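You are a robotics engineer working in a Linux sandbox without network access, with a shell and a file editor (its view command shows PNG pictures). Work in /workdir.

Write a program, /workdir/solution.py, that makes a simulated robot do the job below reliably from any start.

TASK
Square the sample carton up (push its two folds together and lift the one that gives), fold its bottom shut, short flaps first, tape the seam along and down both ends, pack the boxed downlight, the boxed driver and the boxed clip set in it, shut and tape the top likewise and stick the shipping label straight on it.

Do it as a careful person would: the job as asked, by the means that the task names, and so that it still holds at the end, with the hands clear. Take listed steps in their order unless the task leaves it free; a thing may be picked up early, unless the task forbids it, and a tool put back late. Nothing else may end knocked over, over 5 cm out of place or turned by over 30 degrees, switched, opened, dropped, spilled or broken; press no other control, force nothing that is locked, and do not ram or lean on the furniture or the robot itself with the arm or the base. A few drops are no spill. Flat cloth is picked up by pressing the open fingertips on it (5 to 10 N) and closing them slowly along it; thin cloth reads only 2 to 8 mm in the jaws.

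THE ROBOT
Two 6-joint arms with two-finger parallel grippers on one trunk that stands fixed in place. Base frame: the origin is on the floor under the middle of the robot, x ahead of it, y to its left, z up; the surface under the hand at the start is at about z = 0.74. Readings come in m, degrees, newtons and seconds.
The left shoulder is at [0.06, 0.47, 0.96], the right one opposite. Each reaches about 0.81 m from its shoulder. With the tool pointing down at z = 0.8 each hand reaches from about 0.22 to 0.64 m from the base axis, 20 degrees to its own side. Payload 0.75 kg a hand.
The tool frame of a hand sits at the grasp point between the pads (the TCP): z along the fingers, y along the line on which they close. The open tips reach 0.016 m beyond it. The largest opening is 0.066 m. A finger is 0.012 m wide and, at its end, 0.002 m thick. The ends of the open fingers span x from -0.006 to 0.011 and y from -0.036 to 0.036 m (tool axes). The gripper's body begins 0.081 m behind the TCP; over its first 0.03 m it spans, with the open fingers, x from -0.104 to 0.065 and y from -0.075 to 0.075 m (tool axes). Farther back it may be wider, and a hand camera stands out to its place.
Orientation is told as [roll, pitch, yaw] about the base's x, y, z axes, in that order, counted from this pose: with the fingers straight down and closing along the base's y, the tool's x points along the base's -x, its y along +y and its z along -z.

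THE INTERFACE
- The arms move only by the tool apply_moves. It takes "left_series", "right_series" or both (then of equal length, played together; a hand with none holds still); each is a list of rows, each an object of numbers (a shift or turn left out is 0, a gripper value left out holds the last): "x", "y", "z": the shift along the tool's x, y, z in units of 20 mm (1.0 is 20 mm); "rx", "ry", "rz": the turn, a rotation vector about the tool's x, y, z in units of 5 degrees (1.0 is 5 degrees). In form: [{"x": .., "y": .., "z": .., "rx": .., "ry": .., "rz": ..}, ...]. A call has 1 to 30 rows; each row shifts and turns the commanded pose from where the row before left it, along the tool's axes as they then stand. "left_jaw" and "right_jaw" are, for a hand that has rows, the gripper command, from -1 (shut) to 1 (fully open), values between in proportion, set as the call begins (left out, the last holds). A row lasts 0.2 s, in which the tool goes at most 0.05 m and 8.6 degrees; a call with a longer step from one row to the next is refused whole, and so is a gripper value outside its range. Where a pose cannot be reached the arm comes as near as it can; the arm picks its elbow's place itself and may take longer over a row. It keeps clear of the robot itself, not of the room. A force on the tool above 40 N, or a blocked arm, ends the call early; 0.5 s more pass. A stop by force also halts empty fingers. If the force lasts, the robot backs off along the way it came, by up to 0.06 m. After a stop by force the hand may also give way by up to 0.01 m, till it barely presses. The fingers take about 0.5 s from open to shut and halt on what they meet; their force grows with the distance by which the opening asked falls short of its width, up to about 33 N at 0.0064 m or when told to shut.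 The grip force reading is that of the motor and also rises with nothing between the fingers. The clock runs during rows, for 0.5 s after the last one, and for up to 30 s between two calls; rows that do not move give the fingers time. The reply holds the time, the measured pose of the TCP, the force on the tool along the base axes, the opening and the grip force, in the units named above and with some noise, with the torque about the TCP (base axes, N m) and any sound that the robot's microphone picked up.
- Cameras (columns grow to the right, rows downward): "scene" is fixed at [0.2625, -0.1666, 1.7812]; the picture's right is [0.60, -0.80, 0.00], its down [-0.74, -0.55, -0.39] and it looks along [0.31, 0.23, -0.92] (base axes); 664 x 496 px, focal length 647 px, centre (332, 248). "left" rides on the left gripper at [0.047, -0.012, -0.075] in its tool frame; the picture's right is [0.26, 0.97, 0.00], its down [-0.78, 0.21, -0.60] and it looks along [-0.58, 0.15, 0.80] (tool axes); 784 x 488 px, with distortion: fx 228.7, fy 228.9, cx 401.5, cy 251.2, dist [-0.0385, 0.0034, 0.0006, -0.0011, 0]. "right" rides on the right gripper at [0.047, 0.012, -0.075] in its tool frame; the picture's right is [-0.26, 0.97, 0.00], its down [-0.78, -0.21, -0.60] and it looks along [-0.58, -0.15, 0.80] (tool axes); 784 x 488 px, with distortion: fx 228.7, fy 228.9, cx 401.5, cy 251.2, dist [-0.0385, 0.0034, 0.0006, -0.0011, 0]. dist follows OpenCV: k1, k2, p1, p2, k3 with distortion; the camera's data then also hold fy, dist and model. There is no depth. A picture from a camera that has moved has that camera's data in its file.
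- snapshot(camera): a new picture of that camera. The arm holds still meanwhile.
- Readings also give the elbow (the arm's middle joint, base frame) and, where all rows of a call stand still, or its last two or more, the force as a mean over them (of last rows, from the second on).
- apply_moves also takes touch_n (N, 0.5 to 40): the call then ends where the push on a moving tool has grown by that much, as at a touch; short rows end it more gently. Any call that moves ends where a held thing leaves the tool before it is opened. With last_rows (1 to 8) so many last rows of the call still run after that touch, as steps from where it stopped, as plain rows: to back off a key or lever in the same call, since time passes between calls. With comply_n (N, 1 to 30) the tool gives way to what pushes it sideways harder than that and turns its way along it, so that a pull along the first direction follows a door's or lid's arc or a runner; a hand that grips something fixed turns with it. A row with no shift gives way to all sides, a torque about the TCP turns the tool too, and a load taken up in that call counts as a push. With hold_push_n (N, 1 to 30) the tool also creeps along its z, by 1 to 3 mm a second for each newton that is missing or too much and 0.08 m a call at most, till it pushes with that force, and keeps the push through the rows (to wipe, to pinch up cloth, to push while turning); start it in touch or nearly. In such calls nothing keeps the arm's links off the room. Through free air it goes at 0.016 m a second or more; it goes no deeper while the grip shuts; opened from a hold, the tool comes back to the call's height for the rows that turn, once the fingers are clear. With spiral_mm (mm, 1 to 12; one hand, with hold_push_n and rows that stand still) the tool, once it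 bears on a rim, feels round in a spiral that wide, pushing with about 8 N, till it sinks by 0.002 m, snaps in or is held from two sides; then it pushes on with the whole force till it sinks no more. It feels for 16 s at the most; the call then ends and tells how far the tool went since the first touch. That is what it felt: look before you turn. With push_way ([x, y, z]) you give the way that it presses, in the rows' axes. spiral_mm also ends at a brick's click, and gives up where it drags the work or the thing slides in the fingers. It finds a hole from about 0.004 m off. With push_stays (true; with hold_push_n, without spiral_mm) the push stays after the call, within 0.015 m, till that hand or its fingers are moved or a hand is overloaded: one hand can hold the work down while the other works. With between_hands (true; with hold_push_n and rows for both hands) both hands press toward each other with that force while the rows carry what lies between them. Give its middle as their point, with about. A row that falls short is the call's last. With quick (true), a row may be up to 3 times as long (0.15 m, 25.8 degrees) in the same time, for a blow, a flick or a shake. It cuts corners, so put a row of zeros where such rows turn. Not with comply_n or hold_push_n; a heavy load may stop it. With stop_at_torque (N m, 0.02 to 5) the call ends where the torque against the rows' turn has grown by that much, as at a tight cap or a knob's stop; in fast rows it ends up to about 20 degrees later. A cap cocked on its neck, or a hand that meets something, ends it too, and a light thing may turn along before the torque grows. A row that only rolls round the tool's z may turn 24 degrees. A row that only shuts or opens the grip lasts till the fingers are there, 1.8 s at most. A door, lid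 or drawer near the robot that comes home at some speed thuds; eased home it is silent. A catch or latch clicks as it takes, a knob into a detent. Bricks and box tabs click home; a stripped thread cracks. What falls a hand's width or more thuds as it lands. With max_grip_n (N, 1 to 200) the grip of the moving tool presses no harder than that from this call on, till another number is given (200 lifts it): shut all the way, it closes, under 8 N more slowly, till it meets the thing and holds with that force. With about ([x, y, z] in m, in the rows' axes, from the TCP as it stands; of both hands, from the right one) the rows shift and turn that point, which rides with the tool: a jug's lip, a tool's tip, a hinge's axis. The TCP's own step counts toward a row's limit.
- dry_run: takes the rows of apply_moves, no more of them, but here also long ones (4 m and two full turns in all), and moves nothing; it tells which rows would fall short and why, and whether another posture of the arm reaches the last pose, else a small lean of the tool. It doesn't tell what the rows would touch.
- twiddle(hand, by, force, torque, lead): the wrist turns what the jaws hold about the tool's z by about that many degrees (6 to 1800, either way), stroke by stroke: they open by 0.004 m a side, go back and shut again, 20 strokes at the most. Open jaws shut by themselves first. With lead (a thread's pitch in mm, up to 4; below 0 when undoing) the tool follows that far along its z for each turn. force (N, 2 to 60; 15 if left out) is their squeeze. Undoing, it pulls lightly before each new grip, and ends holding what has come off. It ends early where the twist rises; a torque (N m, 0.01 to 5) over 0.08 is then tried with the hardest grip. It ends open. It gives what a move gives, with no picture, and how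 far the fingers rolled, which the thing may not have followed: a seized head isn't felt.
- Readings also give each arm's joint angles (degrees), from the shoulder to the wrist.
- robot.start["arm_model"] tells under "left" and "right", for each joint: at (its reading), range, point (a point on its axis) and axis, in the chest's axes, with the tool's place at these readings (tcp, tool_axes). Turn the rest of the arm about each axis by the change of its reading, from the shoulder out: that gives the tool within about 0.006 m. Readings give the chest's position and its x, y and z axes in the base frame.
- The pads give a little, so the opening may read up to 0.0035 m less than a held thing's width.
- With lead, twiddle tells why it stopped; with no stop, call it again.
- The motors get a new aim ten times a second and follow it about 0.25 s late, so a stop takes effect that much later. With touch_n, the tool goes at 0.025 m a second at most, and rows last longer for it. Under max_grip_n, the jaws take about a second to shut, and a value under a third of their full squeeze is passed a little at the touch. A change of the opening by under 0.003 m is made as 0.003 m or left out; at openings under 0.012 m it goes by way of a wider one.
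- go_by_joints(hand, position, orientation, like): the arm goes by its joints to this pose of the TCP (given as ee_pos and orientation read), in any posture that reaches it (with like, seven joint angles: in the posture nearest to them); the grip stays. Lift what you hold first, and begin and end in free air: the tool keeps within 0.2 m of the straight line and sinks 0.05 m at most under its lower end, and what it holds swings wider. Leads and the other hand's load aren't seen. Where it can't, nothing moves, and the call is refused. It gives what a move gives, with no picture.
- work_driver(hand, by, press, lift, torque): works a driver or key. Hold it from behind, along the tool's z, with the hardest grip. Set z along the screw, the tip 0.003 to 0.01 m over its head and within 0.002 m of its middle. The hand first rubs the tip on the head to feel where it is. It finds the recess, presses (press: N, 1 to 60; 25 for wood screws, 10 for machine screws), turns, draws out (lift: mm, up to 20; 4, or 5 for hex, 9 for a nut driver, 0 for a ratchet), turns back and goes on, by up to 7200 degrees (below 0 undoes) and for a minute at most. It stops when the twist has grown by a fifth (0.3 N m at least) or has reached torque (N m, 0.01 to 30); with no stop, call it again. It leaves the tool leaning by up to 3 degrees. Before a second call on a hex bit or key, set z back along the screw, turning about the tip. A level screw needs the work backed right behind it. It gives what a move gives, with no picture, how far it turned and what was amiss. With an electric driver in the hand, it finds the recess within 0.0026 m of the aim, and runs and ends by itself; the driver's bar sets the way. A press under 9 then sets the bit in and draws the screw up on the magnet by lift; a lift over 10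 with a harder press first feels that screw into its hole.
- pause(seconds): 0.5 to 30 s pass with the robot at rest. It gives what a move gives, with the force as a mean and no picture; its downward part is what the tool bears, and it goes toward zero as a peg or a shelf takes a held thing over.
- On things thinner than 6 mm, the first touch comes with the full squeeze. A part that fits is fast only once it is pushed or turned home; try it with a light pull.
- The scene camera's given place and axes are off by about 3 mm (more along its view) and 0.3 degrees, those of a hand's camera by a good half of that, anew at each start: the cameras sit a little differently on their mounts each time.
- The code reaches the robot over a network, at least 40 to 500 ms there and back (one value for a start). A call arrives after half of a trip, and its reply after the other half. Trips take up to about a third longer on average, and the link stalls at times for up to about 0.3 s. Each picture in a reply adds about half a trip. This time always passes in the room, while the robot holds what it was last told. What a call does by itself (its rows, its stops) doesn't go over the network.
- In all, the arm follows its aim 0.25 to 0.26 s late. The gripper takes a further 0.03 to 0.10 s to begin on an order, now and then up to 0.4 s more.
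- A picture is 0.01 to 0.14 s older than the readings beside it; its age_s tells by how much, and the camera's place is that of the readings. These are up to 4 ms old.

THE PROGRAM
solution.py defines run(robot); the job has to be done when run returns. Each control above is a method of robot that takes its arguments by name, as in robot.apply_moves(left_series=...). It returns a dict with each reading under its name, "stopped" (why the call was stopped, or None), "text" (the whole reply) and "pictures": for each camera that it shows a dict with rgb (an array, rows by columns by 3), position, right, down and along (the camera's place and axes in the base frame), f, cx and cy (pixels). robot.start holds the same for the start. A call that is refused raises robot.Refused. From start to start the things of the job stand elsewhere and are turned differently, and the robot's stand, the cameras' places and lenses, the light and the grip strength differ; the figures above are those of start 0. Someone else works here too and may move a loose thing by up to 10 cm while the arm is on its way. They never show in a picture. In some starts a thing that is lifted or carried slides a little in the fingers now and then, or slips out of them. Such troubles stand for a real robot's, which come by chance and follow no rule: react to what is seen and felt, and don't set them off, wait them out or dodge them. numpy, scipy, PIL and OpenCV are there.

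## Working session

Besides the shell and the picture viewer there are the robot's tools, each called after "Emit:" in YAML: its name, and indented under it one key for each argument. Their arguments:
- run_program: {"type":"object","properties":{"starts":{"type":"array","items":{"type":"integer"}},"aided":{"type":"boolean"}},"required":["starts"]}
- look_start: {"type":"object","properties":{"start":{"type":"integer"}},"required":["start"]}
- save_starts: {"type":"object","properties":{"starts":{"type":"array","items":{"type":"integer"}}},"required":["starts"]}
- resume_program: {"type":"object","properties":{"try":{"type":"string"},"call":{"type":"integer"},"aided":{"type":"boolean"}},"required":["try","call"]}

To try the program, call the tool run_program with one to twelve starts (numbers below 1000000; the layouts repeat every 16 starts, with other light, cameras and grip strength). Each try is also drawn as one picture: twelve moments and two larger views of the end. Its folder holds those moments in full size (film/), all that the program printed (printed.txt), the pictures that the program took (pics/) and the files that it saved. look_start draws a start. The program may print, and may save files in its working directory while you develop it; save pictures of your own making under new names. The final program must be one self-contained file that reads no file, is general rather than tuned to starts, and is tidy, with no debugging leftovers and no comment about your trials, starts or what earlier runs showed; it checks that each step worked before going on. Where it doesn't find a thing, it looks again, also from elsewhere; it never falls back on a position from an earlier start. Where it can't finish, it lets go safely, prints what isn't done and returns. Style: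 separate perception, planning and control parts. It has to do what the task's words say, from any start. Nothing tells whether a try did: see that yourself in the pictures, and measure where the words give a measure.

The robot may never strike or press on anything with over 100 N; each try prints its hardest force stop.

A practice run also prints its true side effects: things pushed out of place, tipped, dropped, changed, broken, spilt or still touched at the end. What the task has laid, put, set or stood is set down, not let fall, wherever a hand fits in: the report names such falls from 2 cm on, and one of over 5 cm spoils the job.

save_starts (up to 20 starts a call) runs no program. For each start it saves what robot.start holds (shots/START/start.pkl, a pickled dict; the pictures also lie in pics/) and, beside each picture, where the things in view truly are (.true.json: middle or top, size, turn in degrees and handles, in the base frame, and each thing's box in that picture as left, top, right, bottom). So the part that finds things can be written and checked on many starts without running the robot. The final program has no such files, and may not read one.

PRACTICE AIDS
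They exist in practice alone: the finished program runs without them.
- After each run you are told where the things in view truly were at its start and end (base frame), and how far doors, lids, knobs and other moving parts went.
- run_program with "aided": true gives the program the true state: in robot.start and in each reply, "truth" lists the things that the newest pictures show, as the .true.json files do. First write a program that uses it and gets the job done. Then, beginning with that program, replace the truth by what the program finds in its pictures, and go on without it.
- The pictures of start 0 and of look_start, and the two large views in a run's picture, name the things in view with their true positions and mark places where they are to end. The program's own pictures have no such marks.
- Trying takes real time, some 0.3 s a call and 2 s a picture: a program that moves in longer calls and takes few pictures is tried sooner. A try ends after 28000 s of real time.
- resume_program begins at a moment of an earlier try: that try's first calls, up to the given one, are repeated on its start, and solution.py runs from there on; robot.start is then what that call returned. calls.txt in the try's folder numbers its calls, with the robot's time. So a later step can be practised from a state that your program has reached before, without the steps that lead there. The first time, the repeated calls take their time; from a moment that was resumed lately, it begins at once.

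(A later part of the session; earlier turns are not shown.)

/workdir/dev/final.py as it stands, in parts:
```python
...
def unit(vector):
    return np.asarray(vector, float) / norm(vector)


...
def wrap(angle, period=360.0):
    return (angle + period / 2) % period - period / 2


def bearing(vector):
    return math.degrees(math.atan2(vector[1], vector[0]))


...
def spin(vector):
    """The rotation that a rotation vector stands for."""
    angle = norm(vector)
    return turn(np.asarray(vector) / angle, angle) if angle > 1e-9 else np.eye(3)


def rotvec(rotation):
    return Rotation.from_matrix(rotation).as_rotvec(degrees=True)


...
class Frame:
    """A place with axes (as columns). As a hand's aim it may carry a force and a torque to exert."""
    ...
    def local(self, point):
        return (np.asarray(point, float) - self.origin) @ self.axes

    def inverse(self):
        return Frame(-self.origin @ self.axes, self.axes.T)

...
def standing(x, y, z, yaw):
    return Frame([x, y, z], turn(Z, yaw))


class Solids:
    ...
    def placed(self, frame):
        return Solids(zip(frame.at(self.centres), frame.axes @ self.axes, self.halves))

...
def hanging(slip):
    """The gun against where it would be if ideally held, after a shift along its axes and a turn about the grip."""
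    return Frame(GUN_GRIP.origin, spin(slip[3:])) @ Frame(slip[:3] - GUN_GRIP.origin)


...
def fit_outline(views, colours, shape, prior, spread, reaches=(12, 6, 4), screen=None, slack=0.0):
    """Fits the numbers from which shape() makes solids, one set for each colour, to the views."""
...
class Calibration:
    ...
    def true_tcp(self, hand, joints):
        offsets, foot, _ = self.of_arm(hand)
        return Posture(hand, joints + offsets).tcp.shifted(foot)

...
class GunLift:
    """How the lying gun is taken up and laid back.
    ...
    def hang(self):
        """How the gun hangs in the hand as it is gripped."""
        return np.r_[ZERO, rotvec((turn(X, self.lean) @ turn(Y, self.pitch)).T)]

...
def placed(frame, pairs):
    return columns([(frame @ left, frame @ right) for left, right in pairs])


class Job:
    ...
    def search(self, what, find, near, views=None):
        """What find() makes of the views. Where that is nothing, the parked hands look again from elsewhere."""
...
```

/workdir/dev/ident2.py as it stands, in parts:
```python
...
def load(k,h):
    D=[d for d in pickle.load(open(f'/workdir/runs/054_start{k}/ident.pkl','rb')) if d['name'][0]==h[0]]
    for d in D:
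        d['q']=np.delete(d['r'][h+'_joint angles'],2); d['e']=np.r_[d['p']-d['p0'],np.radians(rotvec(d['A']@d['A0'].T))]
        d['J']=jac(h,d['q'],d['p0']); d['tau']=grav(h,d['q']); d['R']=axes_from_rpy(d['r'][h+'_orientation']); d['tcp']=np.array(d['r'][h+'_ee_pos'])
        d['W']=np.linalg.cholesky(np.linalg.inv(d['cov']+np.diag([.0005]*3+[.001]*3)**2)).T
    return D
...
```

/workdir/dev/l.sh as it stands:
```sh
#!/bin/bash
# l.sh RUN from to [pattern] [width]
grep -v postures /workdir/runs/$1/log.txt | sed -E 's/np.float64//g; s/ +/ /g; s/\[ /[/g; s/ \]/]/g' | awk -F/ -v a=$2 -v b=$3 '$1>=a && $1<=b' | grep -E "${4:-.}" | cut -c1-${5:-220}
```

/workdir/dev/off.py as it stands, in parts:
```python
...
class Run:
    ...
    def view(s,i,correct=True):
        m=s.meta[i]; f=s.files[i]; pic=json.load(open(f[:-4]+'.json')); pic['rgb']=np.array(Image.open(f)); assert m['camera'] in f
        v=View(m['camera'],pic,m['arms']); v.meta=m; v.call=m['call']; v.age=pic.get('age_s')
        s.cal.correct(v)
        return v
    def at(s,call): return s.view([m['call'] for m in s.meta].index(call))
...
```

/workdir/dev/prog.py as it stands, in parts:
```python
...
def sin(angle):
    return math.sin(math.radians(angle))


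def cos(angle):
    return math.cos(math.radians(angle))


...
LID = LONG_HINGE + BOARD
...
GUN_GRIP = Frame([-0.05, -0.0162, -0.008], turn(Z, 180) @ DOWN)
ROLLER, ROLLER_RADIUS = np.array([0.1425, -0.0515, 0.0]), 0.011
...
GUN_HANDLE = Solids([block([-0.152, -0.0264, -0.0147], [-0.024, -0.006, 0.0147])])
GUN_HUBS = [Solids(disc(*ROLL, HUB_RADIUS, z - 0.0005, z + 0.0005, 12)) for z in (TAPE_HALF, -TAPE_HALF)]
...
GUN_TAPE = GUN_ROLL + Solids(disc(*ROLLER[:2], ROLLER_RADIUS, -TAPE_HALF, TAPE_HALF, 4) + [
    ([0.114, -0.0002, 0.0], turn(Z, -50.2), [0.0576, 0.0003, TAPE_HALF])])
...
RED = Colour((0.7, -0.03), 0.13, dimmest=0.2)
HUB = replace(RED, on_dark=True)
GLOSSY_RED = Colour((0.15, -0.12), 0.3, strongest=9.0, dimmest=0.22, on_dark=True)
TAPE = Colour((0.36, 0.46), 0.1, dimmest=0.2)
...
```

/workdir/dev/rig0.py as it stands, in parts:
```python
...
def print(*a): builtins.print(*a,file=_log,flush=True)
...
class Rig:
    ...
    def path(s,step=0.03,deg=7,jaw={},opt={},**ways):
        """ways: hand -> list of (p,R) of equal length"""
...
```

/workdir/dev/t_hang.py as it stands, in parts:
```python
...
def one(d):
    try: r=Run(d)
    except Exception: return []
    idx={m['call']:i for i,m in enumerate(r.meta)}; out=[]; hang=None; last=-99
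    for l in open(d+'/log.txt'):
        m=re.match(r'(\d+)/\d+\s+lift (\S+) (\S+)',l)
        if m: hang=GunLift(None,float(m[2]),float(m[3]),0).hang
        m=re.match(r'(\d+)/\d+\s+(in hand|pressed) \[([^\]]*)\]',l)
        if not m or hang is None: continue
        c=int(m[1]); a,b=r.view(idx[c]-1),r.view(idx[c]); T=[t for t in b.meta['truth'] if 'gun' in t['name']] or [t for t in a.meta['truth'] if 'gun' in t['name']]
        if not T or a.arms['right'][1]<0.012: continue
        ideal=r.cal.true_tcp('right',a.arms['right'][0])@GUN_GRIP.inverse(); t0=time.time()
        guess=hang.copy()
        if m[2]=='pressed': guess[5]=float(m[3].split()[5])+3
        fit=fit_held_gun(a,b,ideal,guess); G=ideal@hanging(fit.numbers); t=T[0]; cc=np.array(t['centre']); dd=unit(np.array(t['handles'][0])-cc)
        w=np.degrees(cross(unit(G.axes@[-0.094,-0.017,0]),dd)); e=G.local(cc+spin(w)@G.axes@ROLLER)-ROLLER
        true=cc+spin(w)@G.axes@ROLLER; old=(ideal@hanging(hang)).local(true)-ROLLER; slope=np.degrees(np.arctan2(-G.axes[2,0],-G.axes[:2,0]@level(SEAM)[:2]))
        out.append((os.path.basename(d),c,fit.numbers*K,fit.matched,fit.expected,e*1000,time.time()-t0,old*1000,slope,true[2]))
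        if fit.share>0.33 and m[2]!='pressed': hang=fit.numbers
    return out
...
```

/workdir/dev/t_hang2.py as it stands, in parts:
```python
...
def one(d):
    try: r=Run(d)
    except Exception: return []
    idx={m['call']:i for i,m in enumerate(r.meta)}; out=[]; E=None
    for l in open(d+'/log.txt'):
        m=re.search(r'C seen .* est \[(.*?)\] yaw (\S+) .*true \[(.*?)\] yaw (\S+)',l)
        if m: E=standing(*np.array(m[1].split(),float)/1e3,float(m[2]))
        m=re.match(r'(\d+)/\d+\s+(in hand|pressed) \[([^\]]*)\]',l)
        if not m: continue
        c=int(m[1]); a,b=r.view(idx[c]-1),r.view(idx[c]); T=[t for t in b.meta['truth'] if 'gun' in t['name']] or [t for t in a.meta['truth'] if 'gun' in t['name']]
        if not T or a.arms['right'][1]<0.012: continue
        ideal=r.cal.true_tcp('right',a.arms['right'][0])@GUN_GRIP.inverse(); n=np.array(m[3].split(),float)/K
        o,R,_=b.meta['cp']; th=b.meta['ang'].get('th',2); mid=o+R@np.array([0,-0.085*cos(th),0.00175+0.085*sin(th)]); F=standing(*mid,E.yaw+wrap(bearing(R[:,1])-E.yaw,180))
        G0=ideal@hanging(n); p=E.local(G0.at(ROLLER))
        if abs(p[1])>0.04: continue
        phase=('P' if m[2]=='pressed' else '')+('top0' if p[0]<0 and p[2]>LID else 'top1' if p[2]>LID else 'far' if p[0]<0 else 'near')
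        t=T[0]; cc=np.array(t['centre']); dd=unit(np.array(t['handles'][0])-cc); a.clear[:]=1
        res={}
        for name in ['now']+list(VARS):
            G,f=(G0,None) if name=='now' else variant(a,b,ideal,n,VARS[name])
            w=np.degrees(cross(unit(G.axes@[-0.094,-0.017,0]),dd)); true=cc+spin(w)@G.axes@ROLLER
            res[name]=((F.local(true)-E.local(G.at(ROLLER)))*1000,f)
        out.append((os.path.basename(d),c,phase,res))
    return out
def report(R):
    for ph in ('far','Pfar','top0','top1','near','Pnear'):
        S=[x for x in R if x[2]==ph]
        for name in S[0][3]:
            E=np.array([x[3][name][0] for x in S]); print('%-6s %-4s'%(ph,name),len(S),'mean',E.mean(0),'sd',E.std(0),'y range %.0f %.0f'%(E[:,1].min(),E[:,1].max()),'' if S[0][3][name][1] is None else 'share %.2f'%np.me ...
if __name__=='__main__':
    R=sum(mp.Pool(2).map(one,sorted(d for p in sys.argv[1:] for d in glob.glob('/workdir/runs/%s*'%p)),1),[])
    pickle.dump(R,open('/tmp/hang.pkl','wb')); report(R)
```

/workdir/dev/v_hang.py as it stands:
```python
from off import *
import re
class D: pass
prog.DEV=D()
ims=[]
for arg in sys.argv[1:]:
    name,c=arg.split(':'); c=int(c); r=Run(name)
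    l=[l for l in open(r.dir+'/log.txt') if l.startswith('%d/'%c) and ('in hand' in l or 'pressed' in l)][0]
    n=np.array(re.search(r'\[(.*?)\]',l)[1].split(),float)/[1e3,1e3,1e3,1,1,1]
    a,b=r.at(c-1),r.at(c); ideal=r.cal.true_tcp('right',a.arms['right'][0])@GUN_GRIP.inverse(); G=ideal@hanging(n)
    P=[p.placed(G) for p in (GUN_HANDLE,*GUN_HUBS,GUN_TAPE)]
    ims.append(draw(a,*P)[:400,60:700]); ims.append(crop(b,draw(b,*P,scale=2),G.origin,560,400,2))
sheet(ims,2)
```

```bash
cd /workdir && cat > /tmp/a.py <<'E'
from off import *
R=pickle.load(open('/tmp/hang.pkl','rb'))
from collections import defaultdict
D=defaultdict(list)
for x in R: D[x[0]].append(x)
for k,v in D.items():
    print(k,' '.join('%s%d:%.0f'%({'far':'f','Pfar':'F','top0':'a','top1':'b','near':'n','Pnear':'N'}.get(x[2],'?'),x[1],x[3]['now'][0][1]) if abs(x[3]['now'][0][1])>6.5 else '%.0f'%x[3]['now'][0][1] for x in v))
E
./py /tmp/a.py
```

```text
095_start14 6 0 5 6 5 1 -2 F479:-10 0 -5 -5 F596:-23 -1 F613:-29 -0 F628:-12 3 3 2 -2 0 F1010:7 5 2 6 1 2 5 2 2 0 -2 -5 -4 -4 -6 -5 -5 0 1 -5 -2 -3 -4
095_start15 3 4 a360:7 -0 -1 0 -3 -4 -4 b524:-7 0 -4 2 2 b891:7 -2 -0 -1 -1 -1 0 -0 6 -4 n1057:-9 -3 -1 0 2 -3 -2 -5
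095_start17 3 4 4 -4 -5 N373:-24 -1 0 b478:-27 -1 -0 -3 b599:-10 -0 2 0 1 3 0 -0
095_start2 4 2 4 4 b409:8 1 4 2 2 -0 1 -1
095_start21 4 1 3 -1 -3 N360:-18 -1 1 b465:8 -2 -0 -2 0 1 -0 -1
095_start4 2 -2 4 3 -1 1 2 1 -3 -1 0 2 1 1 -1 1 1 3 2 2 1 -4 3
095_start42 2 2 3 -2 1 -5 1 0 4 3 4 N765:-11
095_start5 1 1 2 -4 3 3 -2 -2 -1 -3 0 -1 -1 -1
095_start7 6 4 5 6 a374:9 5 n403:7 5 6 3 a504:8 b522:8 3 -2
095_start8 1 -1 3 -2 -3 -3 -0 -1 -2 -4 -3 -3 -2 -4 -5 -1 b857:-15 1 -3
095_start9 -2 -2 2 5 b369:7 N380:8 0 4 -0 -2 1 1 3 1
099_start1 -3 -3 -2 1 6 3 -1 F744:-16 -1 -4 -6 -2 n809:10 1 3 -3 -2 2 n951:-8 4 4 3
099_start14 6 3 4 -4 -0 -2 3 F752:-27 -0 F775:-33 0 F793:-37 1 -0 -2 -2 -2 -2
099_start15 -0 F329:-8 2 0 n373:10 -3 0 -1 -1 F767:-7 2 1 5 -1 2 0 0 -2 -1 -1
099_start17 5 3 2 -1 -1 -3
099_start21 3 1 2 0 1 1 1 -2 -1 -1 -0 N769:-17 -5 N785:-18 n789:-15 N797:-15
099_start34 f426:-7 F443:-7 a456:-10 1 -6 3 -6 -5 -2 -4 -3 0 -1 0 -2 -4
099_start35 0 0 3 1 n366:-9 2 1 1 -1 0 -0 -3
099_start38 0 -1 2 -3 -2 N453:-8 1 -1 2 0 2 -1
099_start4 2 2 4 1 -0 4 3 3 0 1 -3 5 n838:8 N848:7
099_start43 0 1 -3 -4 -4 0 -1 -1 -1 1 -4 -2
099_start44 2 0 1 5 n397:8 N409:8 3 1 -1 2 n798:8 N811:-8
099_start7 3 3 a362:13 b382:16 n391:8 N404:8 1 4 4 b533:15 n542:8 N555:9 2 3 5 b712:14 4 5 6 b837:14 2 3 3 -0 4 2 3 5
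```

```bash
cd /workdir && ./py dev/v_hang.py 095_start17:478 095_start8:857 099_start21:769 && for a in "095_start17 478" "095_start8 857" "099_start21 769"; do set -- $a; dev/l.sh $1 $(($2-22)) $(($2+3)) "G |in hand|pressed" 130 | tail -5; done
```

```text
456/1032 G on top 2 true [-106 -1 9] est [-108 1 9] aim [-108 0 9] turn [-0.1 0.3 -0.4] F [0 1 8] tw 0.24 op 21.9 box [386 -47 876
459/1037 G third rips 3 true [-46 1 8] est [-46 1 10] aim [-40 0 9] turn [0.1 -0.4 0.2] F [-3 -4 5] tw -0.03 op 21.9 box [386 -47 
469/1060 in hand [-0.3 0.6 -1.5 -6.3 -0.6 -0.2] 118 203
472/1065 G end rips 7 true [116 -1 8] est [116 -1 11] aim [121 0 10] turn [0. -0.3 0.4] F [-1 4 4] tw -0.03 op 21.8 box [386 -46 8
478/1074 in hand [2.5 0.1 5.6 -1.1 -5.4 7.6] 92 249
838/1665 in hand [0.1 0.8 -1.8 -5. 0.8 -0.5] 113 188
844/1673 G on top 4 true [-109 4 9] est [-108 0 7] aim [-107 0 7] turn [0.3 -1.8 -0.3] F [0 0 7] tw 0.27 op 21.8 box [394 -42 792]
847/1678 G third rips 3 true [-51 2 8] est [-48 1 7] aim [-40 0 7] turn [0.2 -1.1 0.1] F [-2 -4 5] tw -0.08 op 21.8 box [394 -42 7
857/1698 in hand [0.9 0.7 -2.7 -5.2 -4.2 -3.2] 131 238
860/1703 G end rips 7 true [104 -7 9] est [116 1 5] aim [122 0 8] turn [-0.2 1.2 3.1] F [-2 3 5] tw -0.15 op 21.6 box [394 -42 792
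755/1700 in hand [3.1 0.4 -0.1 0.1 7.7 -0.2] 121 213
761/1710 G ready true [145 -6 -34] est [146 -6 -37] aim [146 -6 -36] turn [0. -0.1 0.] F [1 -1 -5] tw 0.33 op 21.6 box [385 11 792
766/1719 G z -36 pry 7 rips 1 true [145 -4 -34] est [121 -5 -23] aim [117 -6 -16] turn [0.1 -0.3 -7.5] F [2 3 -4] tw 1.04 op 23.0 
769/1720 pressed [6.9 0.3 2.2 0. 3.1 -8.9] 127 234
769/1720 G seen 14 -47 true [137 -4 -40] est [121 -5 -23] aim [117 -6 -16] turn [0.1 -0.3 -7.5] F [2 3 -4] tw 1.01 op 23.0 box [38
```

View /workdir/pics/m.png

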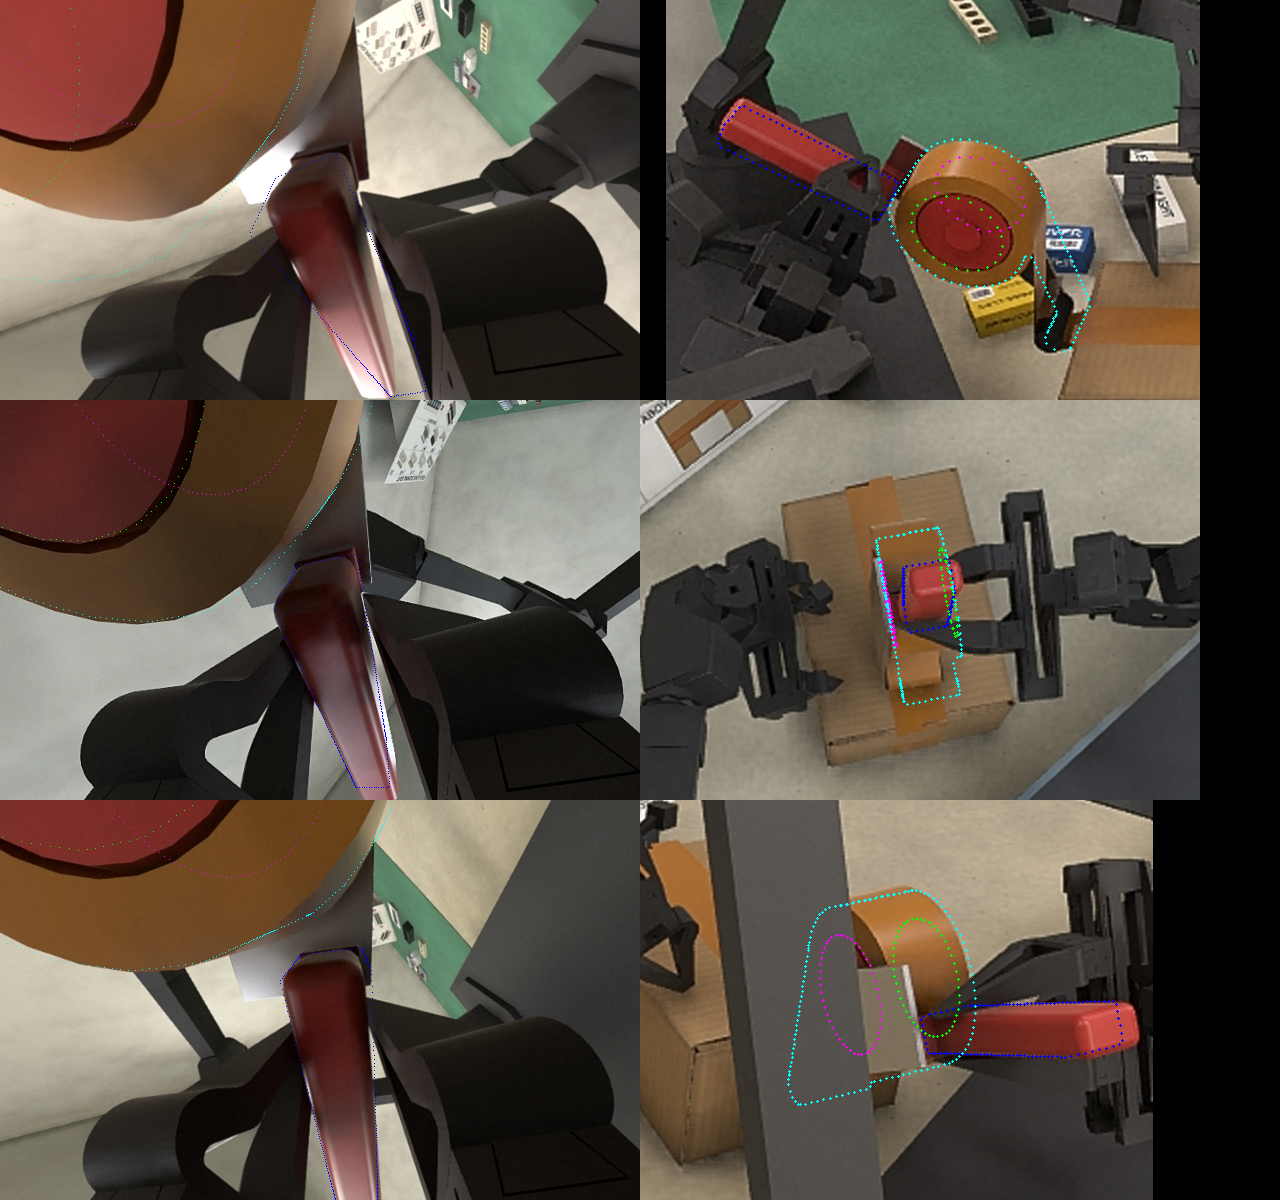

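```bash
cd /workdir && cat > dev/t_hang3.py <<'E'
from off import *
import t_hang2 as T, multiprocessing as mp
def variant(a,b,ideal,n0,par):
    spread,reaches=par
    def parts(v): return [p.placed(ideal@hanging(v)) for p in (GUN_HANDLE,*GUN_HUBS,GUN_TAPE)]
    f=fit_outline([b],[RED,HUB,HUB,TAPE],parts,n0,spread,reaches)
    return ideal@hanging(f.numbers),f
T.variant=variant
T.VARS={'a':([0.003,0.002,0.002,3,3,2],(10,6,4)),'b':([0.002,0.001,0.001,1.5,1.5,1],(8,6,4)),'c':([0.005,0.002,0.002,3,5,4],(14,8,4))}
if __name__=='__main__':
    R=sum(mp.Pool(2).map(T.one,sorted(d for p in sys.argv[1:] for d in glob.glob('/workdir/runs/%s*'%p)),1),[])
    pickle.dump(R,open('/tmp/hang.pkl','wb')); T.report(R)
E
time ./py dev/t_hang3.py 099 095
```

```text
far    now  58 mean [-1.1  0.9 -1.1] sd [2.4 2.5 1.6] y range -7 6 
far    a    58 mean [-0.6 -1.8 -0.5] sd [2.9 3.4 2.1] y range -9 7 share 0.51
far    b    58 mean [-0.9 -0.9 -0.8] sd [2.5 3.  1.9] y range -9 6 share 0.49
far    c    58 mean [ 0.1 -2.  -0.1] sd [3.3 3.5 2.5] y range -9 7 share 0.50
Pfar   now  58 mean [-4.3 -3.4 -3.3] sd [6.  9.2 4.7] y range -37 7 
Pfar   a    58 mean [-2.6 -2.6 -1.8] sd [7.  6.8 4.4] y range -26 13 share 0.42
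Pfar   b    58 mean [-3.9 -3.1 -2.6] sd [6.1 8.5 4.6] y range -34 11 share 0.38
Pfar   c    58 mean [ 2.  -1.2  0.3] sd [9.3 4.9 4.1] y range -11 17 share 0.48
top0   now  63 mean [-1.9  1.6 -0.5] sd [2.2 3.3 1.4] y range -10 13 
top0   a    63 mean [-2.  -1.3 -0.1] sd [2.6 5.  1.8] y range -12 10 share 0.52
top0   b    63 mean [-2.4  0.8 -0.4] sd [2.2 5.1 1.8] y range -12 16 share 0.47
top0   c    63 mean [-1.8 -1.8  0.1] sd [3.4 5.5 2.3] y range -17 9 share 0.53
top1   now  87 mean [-1.5  0.6 -0.1] sd [3.6 5.6 3.3] y range -27 16 
top1   a    87 mean [-1.5 -1.7 -0. ] sd [3.8 5.7 2.9] y range -26 11 share 0.28
top1   b    87 mean [-1.4 -0.7 -0.1] sd [3.6 5.7 3. ] y range -27 15 share 0.23
top1   c    87 mean [-1.2 -2.1 -0. ] sd [5.7 6.9 3.1] y range -22 16 share 0.29
near   now  60 mean [-1.   0.2  2.1] sd [2.8 5.  3.3] y range -15 10 
near   a    60 mean [-0.6 -1.5  2.4] sd [3.7 5.4 3.2] y range -13 10 share 0.36
near   b    60 mean [-0.4 -1.2  2.3] sd [2.9 5.4 3.1] y range -12 10 share 0.34
near   c    60 mean [ 0.1 -1.7  2.2] sd [5.  5.5 3.7] y range -13 10 share 0.35
Pnear  now  78 mean [-0.9 -1.4  2.5] sd [2.9 5.8 3.6] y range -24 9 
Pnear  a    78 mean [ 0.3 -3.2  1.8] sd [3.  5.8 3.4] y range -19 12 share 0.38
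Pnear  b    78 mean [-0.  -2.7  2.2] sd [2.7 5.7 3.4] y range -24 12 share 0.34
Pnear  c    78 mean [ 0.8 -2.2  1.7] sd [4.2 6.3 4.2] y range -18 19 share 0.39
real	1m16.084s
user	2m17.103s
sys	0m2.285s
```

```bash
cd /workdir && cat > /tmp/a.py <<'E'
from off import *
import re
R=pickle.load(open('/tmp/hang.pkl','rb'))
S=[]
for x in R:
    l=[l for l in open('/workdir/runs/%s/log.txt'%x[0]) if l.startswith('%d/'%x[1]) and ('in hand' in l or 'pressed' in l)][0].split()
    S.append((int(l[-2])/int(l[-1]),abs(x[3]['now'][0][1]),x[2][0]=='P'))
S=np.array(S)
for P in (0,1):
  for a,b in ((0,.33),(.33,.4),(.4,.45),(.45,.5),(.5,.6),(.6,.7),(.7,1)):
    s=S[(S[:,0]>=a)&(S[:,0]<b)&(S[:,2]==P),1]; print(P,a,b,len(s),np.sort(s)[::-1][:8].round(), 'rms %.1f'%np.sqrt((s**2).mean()) if len(s) else '')
for d in sorted(glob.glob('/workdir/runs/09[59]_start*')):
    o=''
    for l in open(d+'/log.txt'):
        l=re.sub(r'\[ +','[',l)
        m=re.search(r'G (on top|third rips|end rips) (\S+) true \[\S+ +(\S+)',l)
        if m: o+={'o':' | %s'%m[3],'t':' %s:r%s'%(m[3],m[2]),'e':' %s:r%s'%(m[3],m[2])}[m[1][0]]
    print(d[-11:],o)
E
./py /tmp/a.py
```

```text
0 0 0.33 2 [8. 5.] rms 6.8
0 0.33 0.4 12 [27.  9.  8.  8.  5.  4.  3.  3.] rms 9.3
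0 0.4 0.45 21 [15. 10.  8.  8.  7.  7.  6.  6.] rms 6.0
0 0.45 0.5 34 [16. 14. 13. 10.  9.  8.  7.  7.] rms 5.9
0 0.5 0.6 93 [15. 14. 10. 10.  9.  8.  8.  8.] rms 4.1
0 0.6 0.7 60 [15.  8.  7.  5.  5.  5.  4.  4.] rms 3.3
0 0.7 1 46 [6. 6. 5. 5. 4. 4. 4. 4.] rms 2.8
1 0 0.33 0 [] 
1 0.33 0.4 3 [3. 3. 1.] rms 2.6
1 0.4 0.45 6 [29.  6.  4.  4.  3.  1.] rms 12.5
1 0.45 0.5 10 [37. 33.  7.  5.  4.  3.  2.  2.] rms 15.9
1 0.5 0.6 63 [27. 23. 18. 17. 16. 12. 10.  9.] rms 7.4
1 0.6 0.7 39 [24. 15.  6.  5.  5.  4.  4.  3.] rms 5.1
1 0.7 1 19 [18. 11.  4.  4.  4.  3.  3.  3.] rms 5.3
/095_start1 
095_start14  | 4 5:r3 6:r7 | 2 -1:r3 -6:r7 | 1 1:r3 -1:r7 | 5 6:r3 2:r7 | 1 3:r3 -4:r7 | 1 3:r3 -2:r7
095_start15  | 4 4:r3 1:r7 | -1 -1:r3 -7:r7 | 5 8:r3 2:r8 | 3 3:r3 1:r7 | 6 6:r3 -1:r7
095_start17  | 4 6:r3 -5:r7 | -1 1:r3 -1:r7 | -1 2:r3 -3:r7 | 2 5:r3 0:r8
/095_start2  | 4 5:r3 3:r7 | 2 6:r3 1:r7
095_start21  | 5 3:r3 -3:r7 | 1 1:r3 2:r7 | 3 3:r3 4:r7
/095_start4  | 2 5:r3 1:r7 | 0 0:r3 2:r7 | 2 3:r3 7:r8 | -1 3:r3 2:r7 | 5 5:r3 4:r7
095_start42  | 2 6:r3 -2:r7 | 6 5:r3 3:r8
/095_start5  | 4 8:r3 -2:r8 | 1 2:r3 -3:r7
/095_start7  | 9 8:r3 7:r7 | 9 10:r0 7:r0
/095_start8  | 6 6:r3 0:r7 | 4 3:r3 -4:r7 | 4 2:r3 -7:r7
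/095_start9  | 4 6:r3 7:r7 | 2 6:r3 0:r8
/099_start1  | -1 5:r3 5:r7 | -2 14:r3 6:r4 | 1 1:r3 -1:r7
099_start14  | 6 6:r3 0:r7 | 6 7:r3 7:r7
099_start15  | 5 7:r3 2:r7 | 6 7:r3 4:r7 | 5 4:r3 1:r7
099_start17  | 5 8:r3 -3:r7
099_start21  | 2 2:r3 1:r7 | 3 5:r3 0:r7
099_start34  | 6 7:r3 -5:r7 | 4 5:r3 3:r7
099_start35  | 5 5:r3 1:r7 | 3 4:r3 4:r8
099_start38  | 4 7:r3 -1:r7 | 3 5:r3 2:r8
/099_start4  | 5 6:r3 5:r7 | 2 3:r3 4:r8
099_start43  | -3 0:r3 -5:r7 | 2 2:r3 3:r8
099_start44  | 1 4:r3 6:r7 | 2 2:r3 3:r7
/099_start7  | 12 18:r0 16:r0 | 5 9:r0 18:r0 | 8 13:r3 22:r6 | 10 10:r0 18:r0 | 5 8:r3 5:r7 | 10 10:r3 7:r7
```

```bash
cd /workdir && dev/l.sh 099_start7 445 720 "G (on top|third|end|z|run)|in hand|TROUBLE|C seen" 250 | sed -E 's/ box \[.*//; s/doubt.*est/est/' | cut -c1-150 | head -40
```

```text
447/936 C seen 260/272 est [392 -51 876] yaw 153.9 th 89 up [90 90 53 55] | true [394 -50 876] yaw 153.8 top [-1 0 -100] bb=54 bt=3 fb=53 lb=94 rb=92 
467/978 C seen 128/145 est [393 -49 876] yaw 154.9 th 90 up [90 90 90 90] | true [397 -46 876] yaw 153.8 top [0 0 -100] bb=90 bt=4 fb=90 ft=-3 lb=94 r
483/1006 in hand [1.5 -0.3 4.7 -7. 1.8 -0.3] 100 212
488/1017 in hand [2.9 -1.7 4.1 -6.2 2. 0.] 127 199
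497/1030 G z -36 pry 5 rips 1 true [-151 7 -33] est [-123 6 -28] aim [-120 5 -26] turn [-0. 0.1 4.9] F [-3 2 -7] tw -0.94 op 21.0
504/1038 G run -56 p7 rips 2 true [-134 5 -43] est [-119 6 -35] aim [-113 5 -42] turn [-0.2 1. 3.9] F [0 5 -4] tw -0.91 op 21.3
508/1044 G run -11 p8 rips 4 true [-135 4 -8] est [-114 7 5] aim [-110 5 6] turn [-0.3 1.6 5.9] F [-2 2 -6] tw -0.97 op 21.7
513/1049 in hand [2.7 2.4 2.5 4.5 6.8 0.6] 109 230
520/1062 G on top 2 true [-111 5 9] est [-109 1 9] aim [-108 0 9] turn [0. -0.1 -0.4] F [0 -1 8] tw 0.08 op 20.6
523/1068 G third rips 0 true [-50 9 8] est [-47 4 8] aim [-40 0 9] turn [0. -0.1 -0.2] F [-4 -2 6] tw -0.12 op 20.6
533/1088 in hand [1.5 3. -1.7 1.7 7.3 1.4] 90 212
536/1096 G end rips 0 true [112 18 9] est [113 1 9] aim [122 0 10] turn [0.4 -2.4 -0.6] F [-3 -3 4] tw -0.03 op 20.6
542/1104 in hand [2.4 1. 2.8 -3.1 4.7 -0.4] 122 301
552/1121 G z -36 pry 7 rips 1 true [146 1 -35] est [118 -6 -21] aim [118 -6 -18] turn [0.2 -0.9 -7.8] F [4 0 -2] tw 1.06 op 22.6
559/1131 G run -54 p9 rips 2 true [135 8 -55] est [115 -8 -32] aim [114 -6 -30] turn [0.6 -3.2 -9.5] F [5 0 -2] tw 1.14 op 22.8
563/1137 G run -13 p11 rips 2 true [137 25 -17] est [111 -6 9] aim [110 -6 16] turn [1.5 -8.2 -10.7] F [6 -1 -3] tw 1.30 op 23.2
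572/1153 in hand [2.2 0.5 4.8 8.7 0.6 -0.4] 136 221
577/1160 in hand [2. 0.8 3.9 7.8 2.1 -0.1] 155 206
617/1220 C seen 260/268 est [396 -52 876] yaw 154.3 th 89 up [90 90 53 55] | true [399 -52 876] yaw 154.3 top [0 0 -100] bb=54 bt=3 fb=54 lb=94 rb=93 
617/1220 TROUBLE Trouble the long flaps are not shut seal:2644 see_seam:2292 check_shut:2631
620/1220 C seen 255/261 est [396 -52 876] yaw 154.3 th 89 up [90 90 53 55] | true [399 -52 876] yaw 154.3 top [0 0 -100] bb=54 bt=3 fb=54 lb=94 rb=93 
643/1268 C seen 134/140 est [396 -51 876] yaw 155.1 th 89 up [90 90 90 90] | true [401 -49 876] yaw 154.2 top [0 0 -100] bb=90 bt=3 fb=90 ft=-2 lb=94 
660/1297 in hand [2.4 0.5 3.4 -6.6 5.3 -0.3] 110 211
665/1307 in hand [3.3 -0.9 2.9 -6.1 5.5 -0.1] 132 217
677/1325 G z -36 pry 11 rips 1 true [-151 7 -35] est [-106 5 -11] aim [-102 5 -12] turn [0.1 -0.4 10.4] F [0 3 -5] tw -1.02 op 22.9
684/1332 G run -59 p13 rips 2 true [-135 1 -50] est [-105 6 -28] aim [-99 5 -31] turn [-0.5 2.6 9.6] F [0 4 -5] tw -0.95 op 23.1
688/1338 G run -14 p14 rips 3 true [-136 0 -14] est [-102 6 13] aim [-95 5 16] turn [-0.6 3. 11.4] F [-3 1 -7] tw -1.03 op 23.6
693/1344 in hand [4.6 -1.3 4.2 -3.9 11.1 1.2] 111 235
699/1356 G on top 2 true [-115 8 9] est [-109 1 9] aim [-107 0 9] turn [-0.2 1. -0.] F [-1 0 5] tw -0.04 op 21.5
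702/1360 G third rips 3 true [-52 13 8] est [-46 2 9] aim [-40 0 9] turn [-0. 0.1 0.2] F [-4 -5 3] tw -0.02 op 21.6
712/1381 in hand [3. 4. -2.8 2.5 12.5 1.7] 112 220
715/1389 G end rips 6 true [131 22 2] est [127 5 3] aim [122 0 12] turn [-0.2 0.9 -1.9] F [0 -4 -2] tw 0.35 op 21.6
```

```bash
cd /workdir && cat > /tmp/a.py <<'E'
from off import *
import re
K=np.array([1e3,1e3,1e3,1,1,1])
for name in ('099_start43','099_start7'):
  r=Run(name); idx={m['call']:i for i,m in enumerate(r.meta)}; k=0
  for l in open(r.dir+'/log.txt'):
    m=re.match(r'(\d+)/\d+\s+(in hand|pressed) \[([^\]]*)\]',l)
    if not m: continue
    mb=r.meta[idx[int(m[1])]]; T=[t for t in mb['truth'] if 'gun' in t['name']]
    if not T: continue
    t=T[0]; n=np.array(m[3].split(),float)/K; G=r.cal.true_tcp('right',mb['arms']['right'][0])@GUN_GRIP.inverse()@hanging(n); A=G.axes
    if k==0: print(t)
    q=Rotation.from_matrix(A).as_quat()
    print(m[1],n*K,'yaw',t['yaw'],'tilt',t['tilt'],'| bx %.0f by %.0f bz %.0f twist %.0f tilt %.0f'%(bearing(A[:,0]),wrap(bearing(A[:,1])-90),bearing(A[:,2]),wrap(2*np.degrees(np.arctan2(q[2],q[3]))),np.degrees(np.arccos(A[2,2]))),'slope %.0f'%np.degrees(np.arcsin(-A[2,0])))
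    k+=1
    if k>7: break
E
./py /tmp/a.py
```

```text
{'name': 'red tape gun', 'centre': [0.487, -0.487, 1.033], 'size': [0.307, 0.125, 0.058], 'yaw': -44.0, 'tilt': 86, 'foot_top_z': [0.883, 1.183], 'handles': [[0.427, -0.432, 1.082]]}
286 [-0.1  2.7 -1.5 -6.  -5.9 -0.5] yaw -44.0 tilt 86 | bx -43 by -127 bz -131 twist -82 tilt 87 slope 41
291 [-0.5  2.1 -0.3 -6.6 -6.7 -0.6] yaw 154.0 tilt 90 | bx 155 by -117 bz -117 twist -137 tilt 90 slope 70
301 [-0.7  1.8 -0.2 -5.9 -5.3  2.4] yaw 148.0 tilt 91 | bx 148 by -119 bz -120 twist -140 tilt 91 slope 70
313 [ 4.4  0.6  2.3 -3.2 -2.7  0.1] yaw -4.0 tilt 95 | bx -6 by -121 bz -120 twist -110 tilt 95 slope 78
333 [ 3.4  0.8  2.2 -3.8 -3.4 -0.2] yaw -28.0 tilt 90 | bx -32 by -117 bz -117 twist -107 tilt 89 slope 80
342 [ 3.7  3.6  0.2  3.2 -2.5  0.9] yaw -26.0 tilt 92 | bx -26 by -130 bz -120 twist -64 tilt 96 slope 34
355 [ 3.5  0.9  1.   0.2 -5.9 -7.5] yaw -32.0 tilt 87 | bx -33 by -113 bz -120 twist -64 tilt 85 slope 34
373 [ 3.9  1.5  1.2  0.9 -3.8 -6.1] yaw -32.0 tilt 89 | bx -34 by -115 bz -116 twist -103 tilt 88 slope 77
{'name': 'red tape gun', 'centre': [0.47, -0.569, 1.029], 'size': [0.307, 0.125, 0.058], 'yaw': -59.0, 'tilt': 93, 'foot_top_z': [0.88, 1.178], 'handles': [[0.428, -0.499, 1.077]]}
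333 [ 3.1 -0.4  5.1 -6.7  0.8 -0.3] yaw -59.0 tilt 93 | bx -58 by -155 bz -151 twist -102 tilt 93 slope 41
338 [ 3.7 -1.8  4.5 -6.1  1.  -0. ] yaw 152.0 tilt 90 | bx 152 by -117 bz -117 twist -137 tilt 90 slope 70
349 [ 4.3 -1.9  4.6 -5.4  2.   2.3] yaw 151.0 tilt 91 | bx 150 by -117 bz -117 twist -138 tilt 91 slope 70
362 [ 2.2  3.3 -1.   2.7  7.5  1.2] yaw -10.0 tilt 93 | bx 2 by -126 bz -124 twist -112 tilt 98 slope 76
382 [ 2.   4.1 -2.5  2.5  6.4  1.2] yaw -56.0 tilt 84 | bx -33 by -117 bz -117 twist -106 tilt 89 slope 79
391 [ 9.5  0.9  2.5 -4.6  3.5  0.3] yaw -32.0 tilt 80 | bx -30 by -105 bz -115 twist -61 tilt 83 slope 36
404 [10.2  1.   3.9 -2.4  1.7 -4.1] yaw -31.0 tilt 89 | bx -29 by -121 bz -120 twist -62 tilt 91 slope 32
422 [ 2.5  1.6  4.5 10.4 -7.1 -3.5] yaw -64.0 tilt 82 | bx -58 by -133 bz -134 twist -117 tilt 86 slope 73
```

```bash
cd /workdir && cat > dev/t_hang4.py <<'E'
"""sequential variants of the held-gun fit against full truth, relative to the carton"""
from off import *
import re,multiprocessing as mp
from t_hang2 import fit_sway,K
def looks(d):
    r=Run(d); idx={m['call']:i for i,m in enumerate(r.meta)}; E=None; lift=None
    for l in open(d+'/log.txt'):
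        m=re.search(r'C seen .* est \[(.*?)\] yaw (\S+) .*true \[(.*?)\] yaw (\S+)',l)
        if m: E=standing(*np.array(m[1].split(),float)/1e3,float(m[2]))
        m=re.match(r'(\d+)/\d+\s+lift (\S+) (\S+)',l)
        if m: lift=GunLift(None,float(m[2]),float(m[3]),0).hang
        m=re.match(r'(\d+)/\d+\s+(in hand|pressed) \[([^\]]*)\]',l)
        if not m: continue
        c=int(m[1]); a,b=r.view(idx[c]-1),r.view(idx[c]); T=[t for t in b.meta['truth'] if 'gun' in t['name']] or [t for t in a.meta['truth'] if 'gun' in t['name']]
        if not T or a.arms['right'][1]<0.012: continue
        ideal=r.cal.true_tcp('right',a.arms['right'][0])@GUN_GRIP.inverse(); n=np.array(m[3].split(),float)/K
        o,R,_=b.meta['cp']; th=b.meta['ang'].get('th',2); mid=o+R@np.array([0,-0.085*cos(th),0.00175+0.085*sin(th)]); F=standing(*mid,E.yaw+wrap(bearing(R[:,1])-E.yaw,180))
        G0=ideal@hanging(n); p=E.local(G0.at(ROLLER)); t=T[0]; cc=np.array(t['centre']); dd=unit(np.array(t['handles'][0])-cc)
        def miss(w):
            A=spin(w)@G0.axes
            return np.r_[np.degrees(unit(A@[-0.094,-0.017,0])-dd)/0.3,wrap(bearing(A[:,0])-t['yaw'])*np.hypot(*A[:2,0])/max(0.05,0.35*np.hypot(*A[:2,0])),(np.degrees(np.arccos(A[2,2]))-t['tilt'])/0.35,w/15]
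        true=Frame(cc,spin(least_squares(miss,np.zeros(3)).x)@G0.axes)
        phase='other' if abs(p[1])>0.04 else ('P' if m[2]=='pressed' else '')+('top0' if p[0]<0 and p[2]>LID else 'top1' if p[2]>LID and p[0]<0.11 else 'far' if p[0]<0 else 'near')
        a.clear[:]=1
        yield c,phase,a,b,ideal,n,lift,E@F.inverse()@true,E
        lift=None
COL=[GLOSSY_RED,HUB,HUB,TAPE]
def refined(a,b,ideal,guess,spread,reaches):
    return fit_outline([a,b],COL,lambda v:[p.placed(ideal@hanging(v)) for p in (GUN_HANDLE,*GUN_HUBS,GUN_TAPE)],guess,spread,reaches)
class Fixed:
    def __init__(s,spread,first=False): s.spread=np.array(spread); s.first=first
    def __call__(s,a,b,ideal,n,lift,pressed):
        if lift is not None: s.h=lift.copy(); s.h[1]=n[1]*s.first
        g=s.h.copy(); g[5]=n[5]; o=n.copy(); o[1:4]=s.h[1:4]
        f=max((refined(a,b,ideal,x,s.spread,(30,16,8,7)) for x in (g,o)),key=lambda f:f.merit)
        if not pressed: s.h=f.numbers.copy(); s.h[1]=g[1]
        return ideal@hanging(f.numbers),f
VARS={'y0':Fixed([0.005,0.0001,0.003,4,6,5]),'y1':Fixed([0.005,0.0001,0.003,4,6,5],True),'tight':Fixed([0.003,0.0002,0.0005,0.7,3,3])}
def one(d):
    out=[]
    for c,phase,a,b,ideal,n,lift,true,E in looks(d):
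        res={}
        for name in ['now']+list(VARS):
            G,f=(ideal@hanging(n),None) if name=='now' else VARS[name](a,b,ideal,n,lift,phase[0]=='P')
            res[name]=((true.at(ROLLER)-G.at(ROLLER))@E.axes*1000,f)
        h=ideal.inverse()@true; w=rotvec(h.axes)
        out.append((os.path.basename(d),c,phase,res,np.r_[(h.origin-GUN_GRIP.origin)@h.axes+GUN_GRIP.origin,w]*K,n*K))
    return out
def main():
    from t_hang2 import report
    R=sum(mp.Pool(2).map(one,sorted(d for p in sys.argv[1:] for d in glob.glob('/workdir/runs/%s*'%p)),1),[])
    pickle.dump(R,open('/tmp/hang.pkl','wb')); report(R)
if __name__=='__main__': main()
E
time ./py dev/t_hang4.py 099 095; cat > /tmp/a.py <<'E'
from off import *
R=pickle.load(open('/tmp/hang.pkl','rb'))
for x in R:
    if x[0]=='099_start7' and x[1]<560 or x[0]=='099_start43' and x[1]<400: print(x[1],x[2],'true',x[4].round(),'now',x[5].round(),*['%.0f'%v[0][1] for v in x[3].values()])
E
./py /tmp/a.py
```

```text
far    now  58 mean [-1.1  0.7 -1.1] sd [2.4 2.6 1.6] y range -6 6 
far    y0   58 mean [-0.6  1.6 -0.6] sd [1.9 3.8 1.6] y range -4 13 share 0.68
far    y1   58 mean [ 1.   3.5 -0.2] sd [2.2 4.  1.6] y range -4 17 share 0.68
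far    tight 58 mean [-0.8 -3.1 -0.6] sd [1.9 5.8 1.9] y range -27 8 share 0.64
Pfar   now  58 mean [-4.3 -3.5 -3.3] sd [6.  9.5 4.7] y range -36 7 
Pfar   y0   58 mean [-3.4 -1.6 -2.9] sd [ 6.9 11.3  5. ] y range -42 15 share 0.57
Pfar   y1   58 mean [-2.1  0.1 -2.4] sd [ 7.3 11.6  5.1] y range -40 20 share 0.56
Pfar   tight 58 mean [-3.  -5.9 -2. ] sd [ 6.3 10.   4.6] y range -34 16 share 0.55
top0   now  63 mean [-1.7  2.5 -0.5] sd [2.3 5.3 1.5] y range -5 25 
top0   y0   63 mean [-1.9  1.7 -0.5] sd [2.2 4.9 1.7] y range -7 18 share 0.57
top0   y1   63 mean [-0.4  4.2 -0.9] sd [3.1 4.5 1.6] y range -5 21 share 0.56
top0   tight 63 mean [-2.1 -3.8  0. ] sd [4.2 7.8 2. ] y range -31 15 share 0.48
top1   now  65 mean [-2.2  2.  -0.1] sd [2.6 7.2 1.7] y range -16 26 
top1   y0   65 mean [-2.7  0.4  0. ] sd [2.4 4.7 1.6] y range -17 13 share 0.52
top1   y1   65 mean [-1.3  2.9 -0.3] sd [3.2 4.6 1.6] y range -16 12 share 0.52
top1   tight 65 mean [-3.  -5.1  0. ] sd [3.9 8.9 2. ] y range -32 14 share 0.47
near   now  82 mean [-0.6  1.7  1.5] sd [3.7 7.  4.3] y range -22 22 
near   y0   82 mean [-1.5 -3.2  3.1] sd [3.5 6.8 4.6] y range -24 31 share 0.49
near   y1   82 mean [-1.  -1.1  2. ] sd [3.4 5.9 4.7] y range -22 14 share 0.50
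near   tight 82 mean [-1.  -6.   2.8] sd [4.2 8.8 4.7] y range -32 22 share 0.45
Pnear  now  78 mean [-0.8  0.2  2.4] sd [3.  6.6 3.7] y range -24 22 
Pnear  y0   78 mean [-1.3 -4.7  2.9] sd [1.8 4.6 2.6] y range -20 7 share 0.57
Pnear  y1   78 mean [-0.9 -2.5  2.4] sd [2.  5.4 2.9] y range -21 9 share 0.58
Pnear  tight 78 mean [ 0.  -6.8  1.7] sd [3.3 7.2 3.7] y range -29 12 share 0.51
286 other true [-2.  2. -1. -7. -6. -1.] now [-0.  3. -2. -6. -6. -0.] 2 -7 2 -5
291 far true [-1. -1.  0. -7. -7. -1.] now [-0.  2. -0. -7. -7. -1.] 0 0 0 -1
301 Pfar true [ 0. -1. -0. -6. -5.  2.] now [-1.  2. -0. -6. -5.  2.] -0 -2 0 -1
313 top0 true [ 1. -2.  2. -5. -2.  1.] now [ 4.  1.  2. -3. -3.  0.] -2 -3 6 -5
333 top1 true [ 2. -1. -0. -4. -3.  1.] now [ 3.  1.  2. -4. -3. -0.] -5 -8 1 -6
342 near true [ 1. -2.  2. -2. -2. -1.] now [ 4.  4.  0.  3. -2.  1.] 3 -16 5 -10
355 Pnear true [ 2. -2.  1.  2. -6. -7.] now [ 4.  1.  1.  0. -6. -8.] -2 -6 4 -6
373 other true [ 3. -2. -1.  2. -3. -5.] now [ 4.  2.  1.  1. -4. -6.] -5 -13 2 -13
378 other true [ 1. -0. -1.  2. -3. -5.] now [ 5.  1.  1.  1. -3. -6.] -5 -12 4 -12
333 other true [ 8.  4.  2. -7.  1.  0.] now [ 3. -0.  5. -7.  1. -0.] 1 2 1 2
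338 far true [ 4.  3.  6. -6.  1.  0.] now [ 4. -2.  4. -6.  1. -0.] 2 9 8 -1
349 Pfar true [ 3.  3.  6. -7.  1.  2.] now [ 4. -2.  5. -5.  2.  2.] 4 10 9 3
362 top0 true [ 5.  3.  8. -7.  4.  1.] now [ 2.  3. -1.  3.  8.  1.] 25 13 11 -19
382 top1 true [ 5.  5.  6. -5.  2.  0.] now [ 2.  4. -2.  2.  6.  1.] 26 7 5 -22
391 near true [ 5.  3.  9. -7.  2. -0.] now [10.  1.  2. -5.  4.  0.] 12 7 5 1
404 Pnear true [ 1.  2.  9. -4.  1. -4.] now [10.  1.  4. -2.  2. -4.] 10 7 6 -0
422 other true [ 2. -5.  4.  4. -9. -4.] now [ 2.  2.  4. 10. -7. -4.] 8 4 3 4
427 other true [-1. -5.  7.  3. -9. -4.] now [ 3. -0.  6.  4. -8. -4.] 3 4 3 6
483 other true [ 9.  5. -2. -8.  2.  0.] now [ 2. -0.  5. -7.  2. -0.] 0 0 0 0
488 far true [ 2.  3.  4. -8.  2. -0.] now [ 3. -2.  4. -6.  2.  0.] 3 9 8 -1
500 Pfar true [ 3.  3.  4. -6.  3.  3.] now [ 3. -2.  4. -5.  4.  3.] 3 9 8 -2
513 top0 true [ 5.  4.  7. -4.  5.  1.] now [3. 2. 2. 4. 7. 1.] 14 9 8 -25
533 top1 true [ 4.  3.  8. -8.  4.  1.] now [ 2.  3. -2.  2.  7.  1.] 26 13 12 -19
542 near true [ 3.  3. 10. -5.  4. -1.] now [ 2.  1.  3. -3.  5. -0.] 10 6 5 -1
555 Pnear true [ 4.  4. 10. -2.  3. -8.] now [ 3.  3.  2.  2.  4. -8.] 15 6 5 -2
real	8m16.368s
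user	15m3.736s
sys	0m11.202s
```

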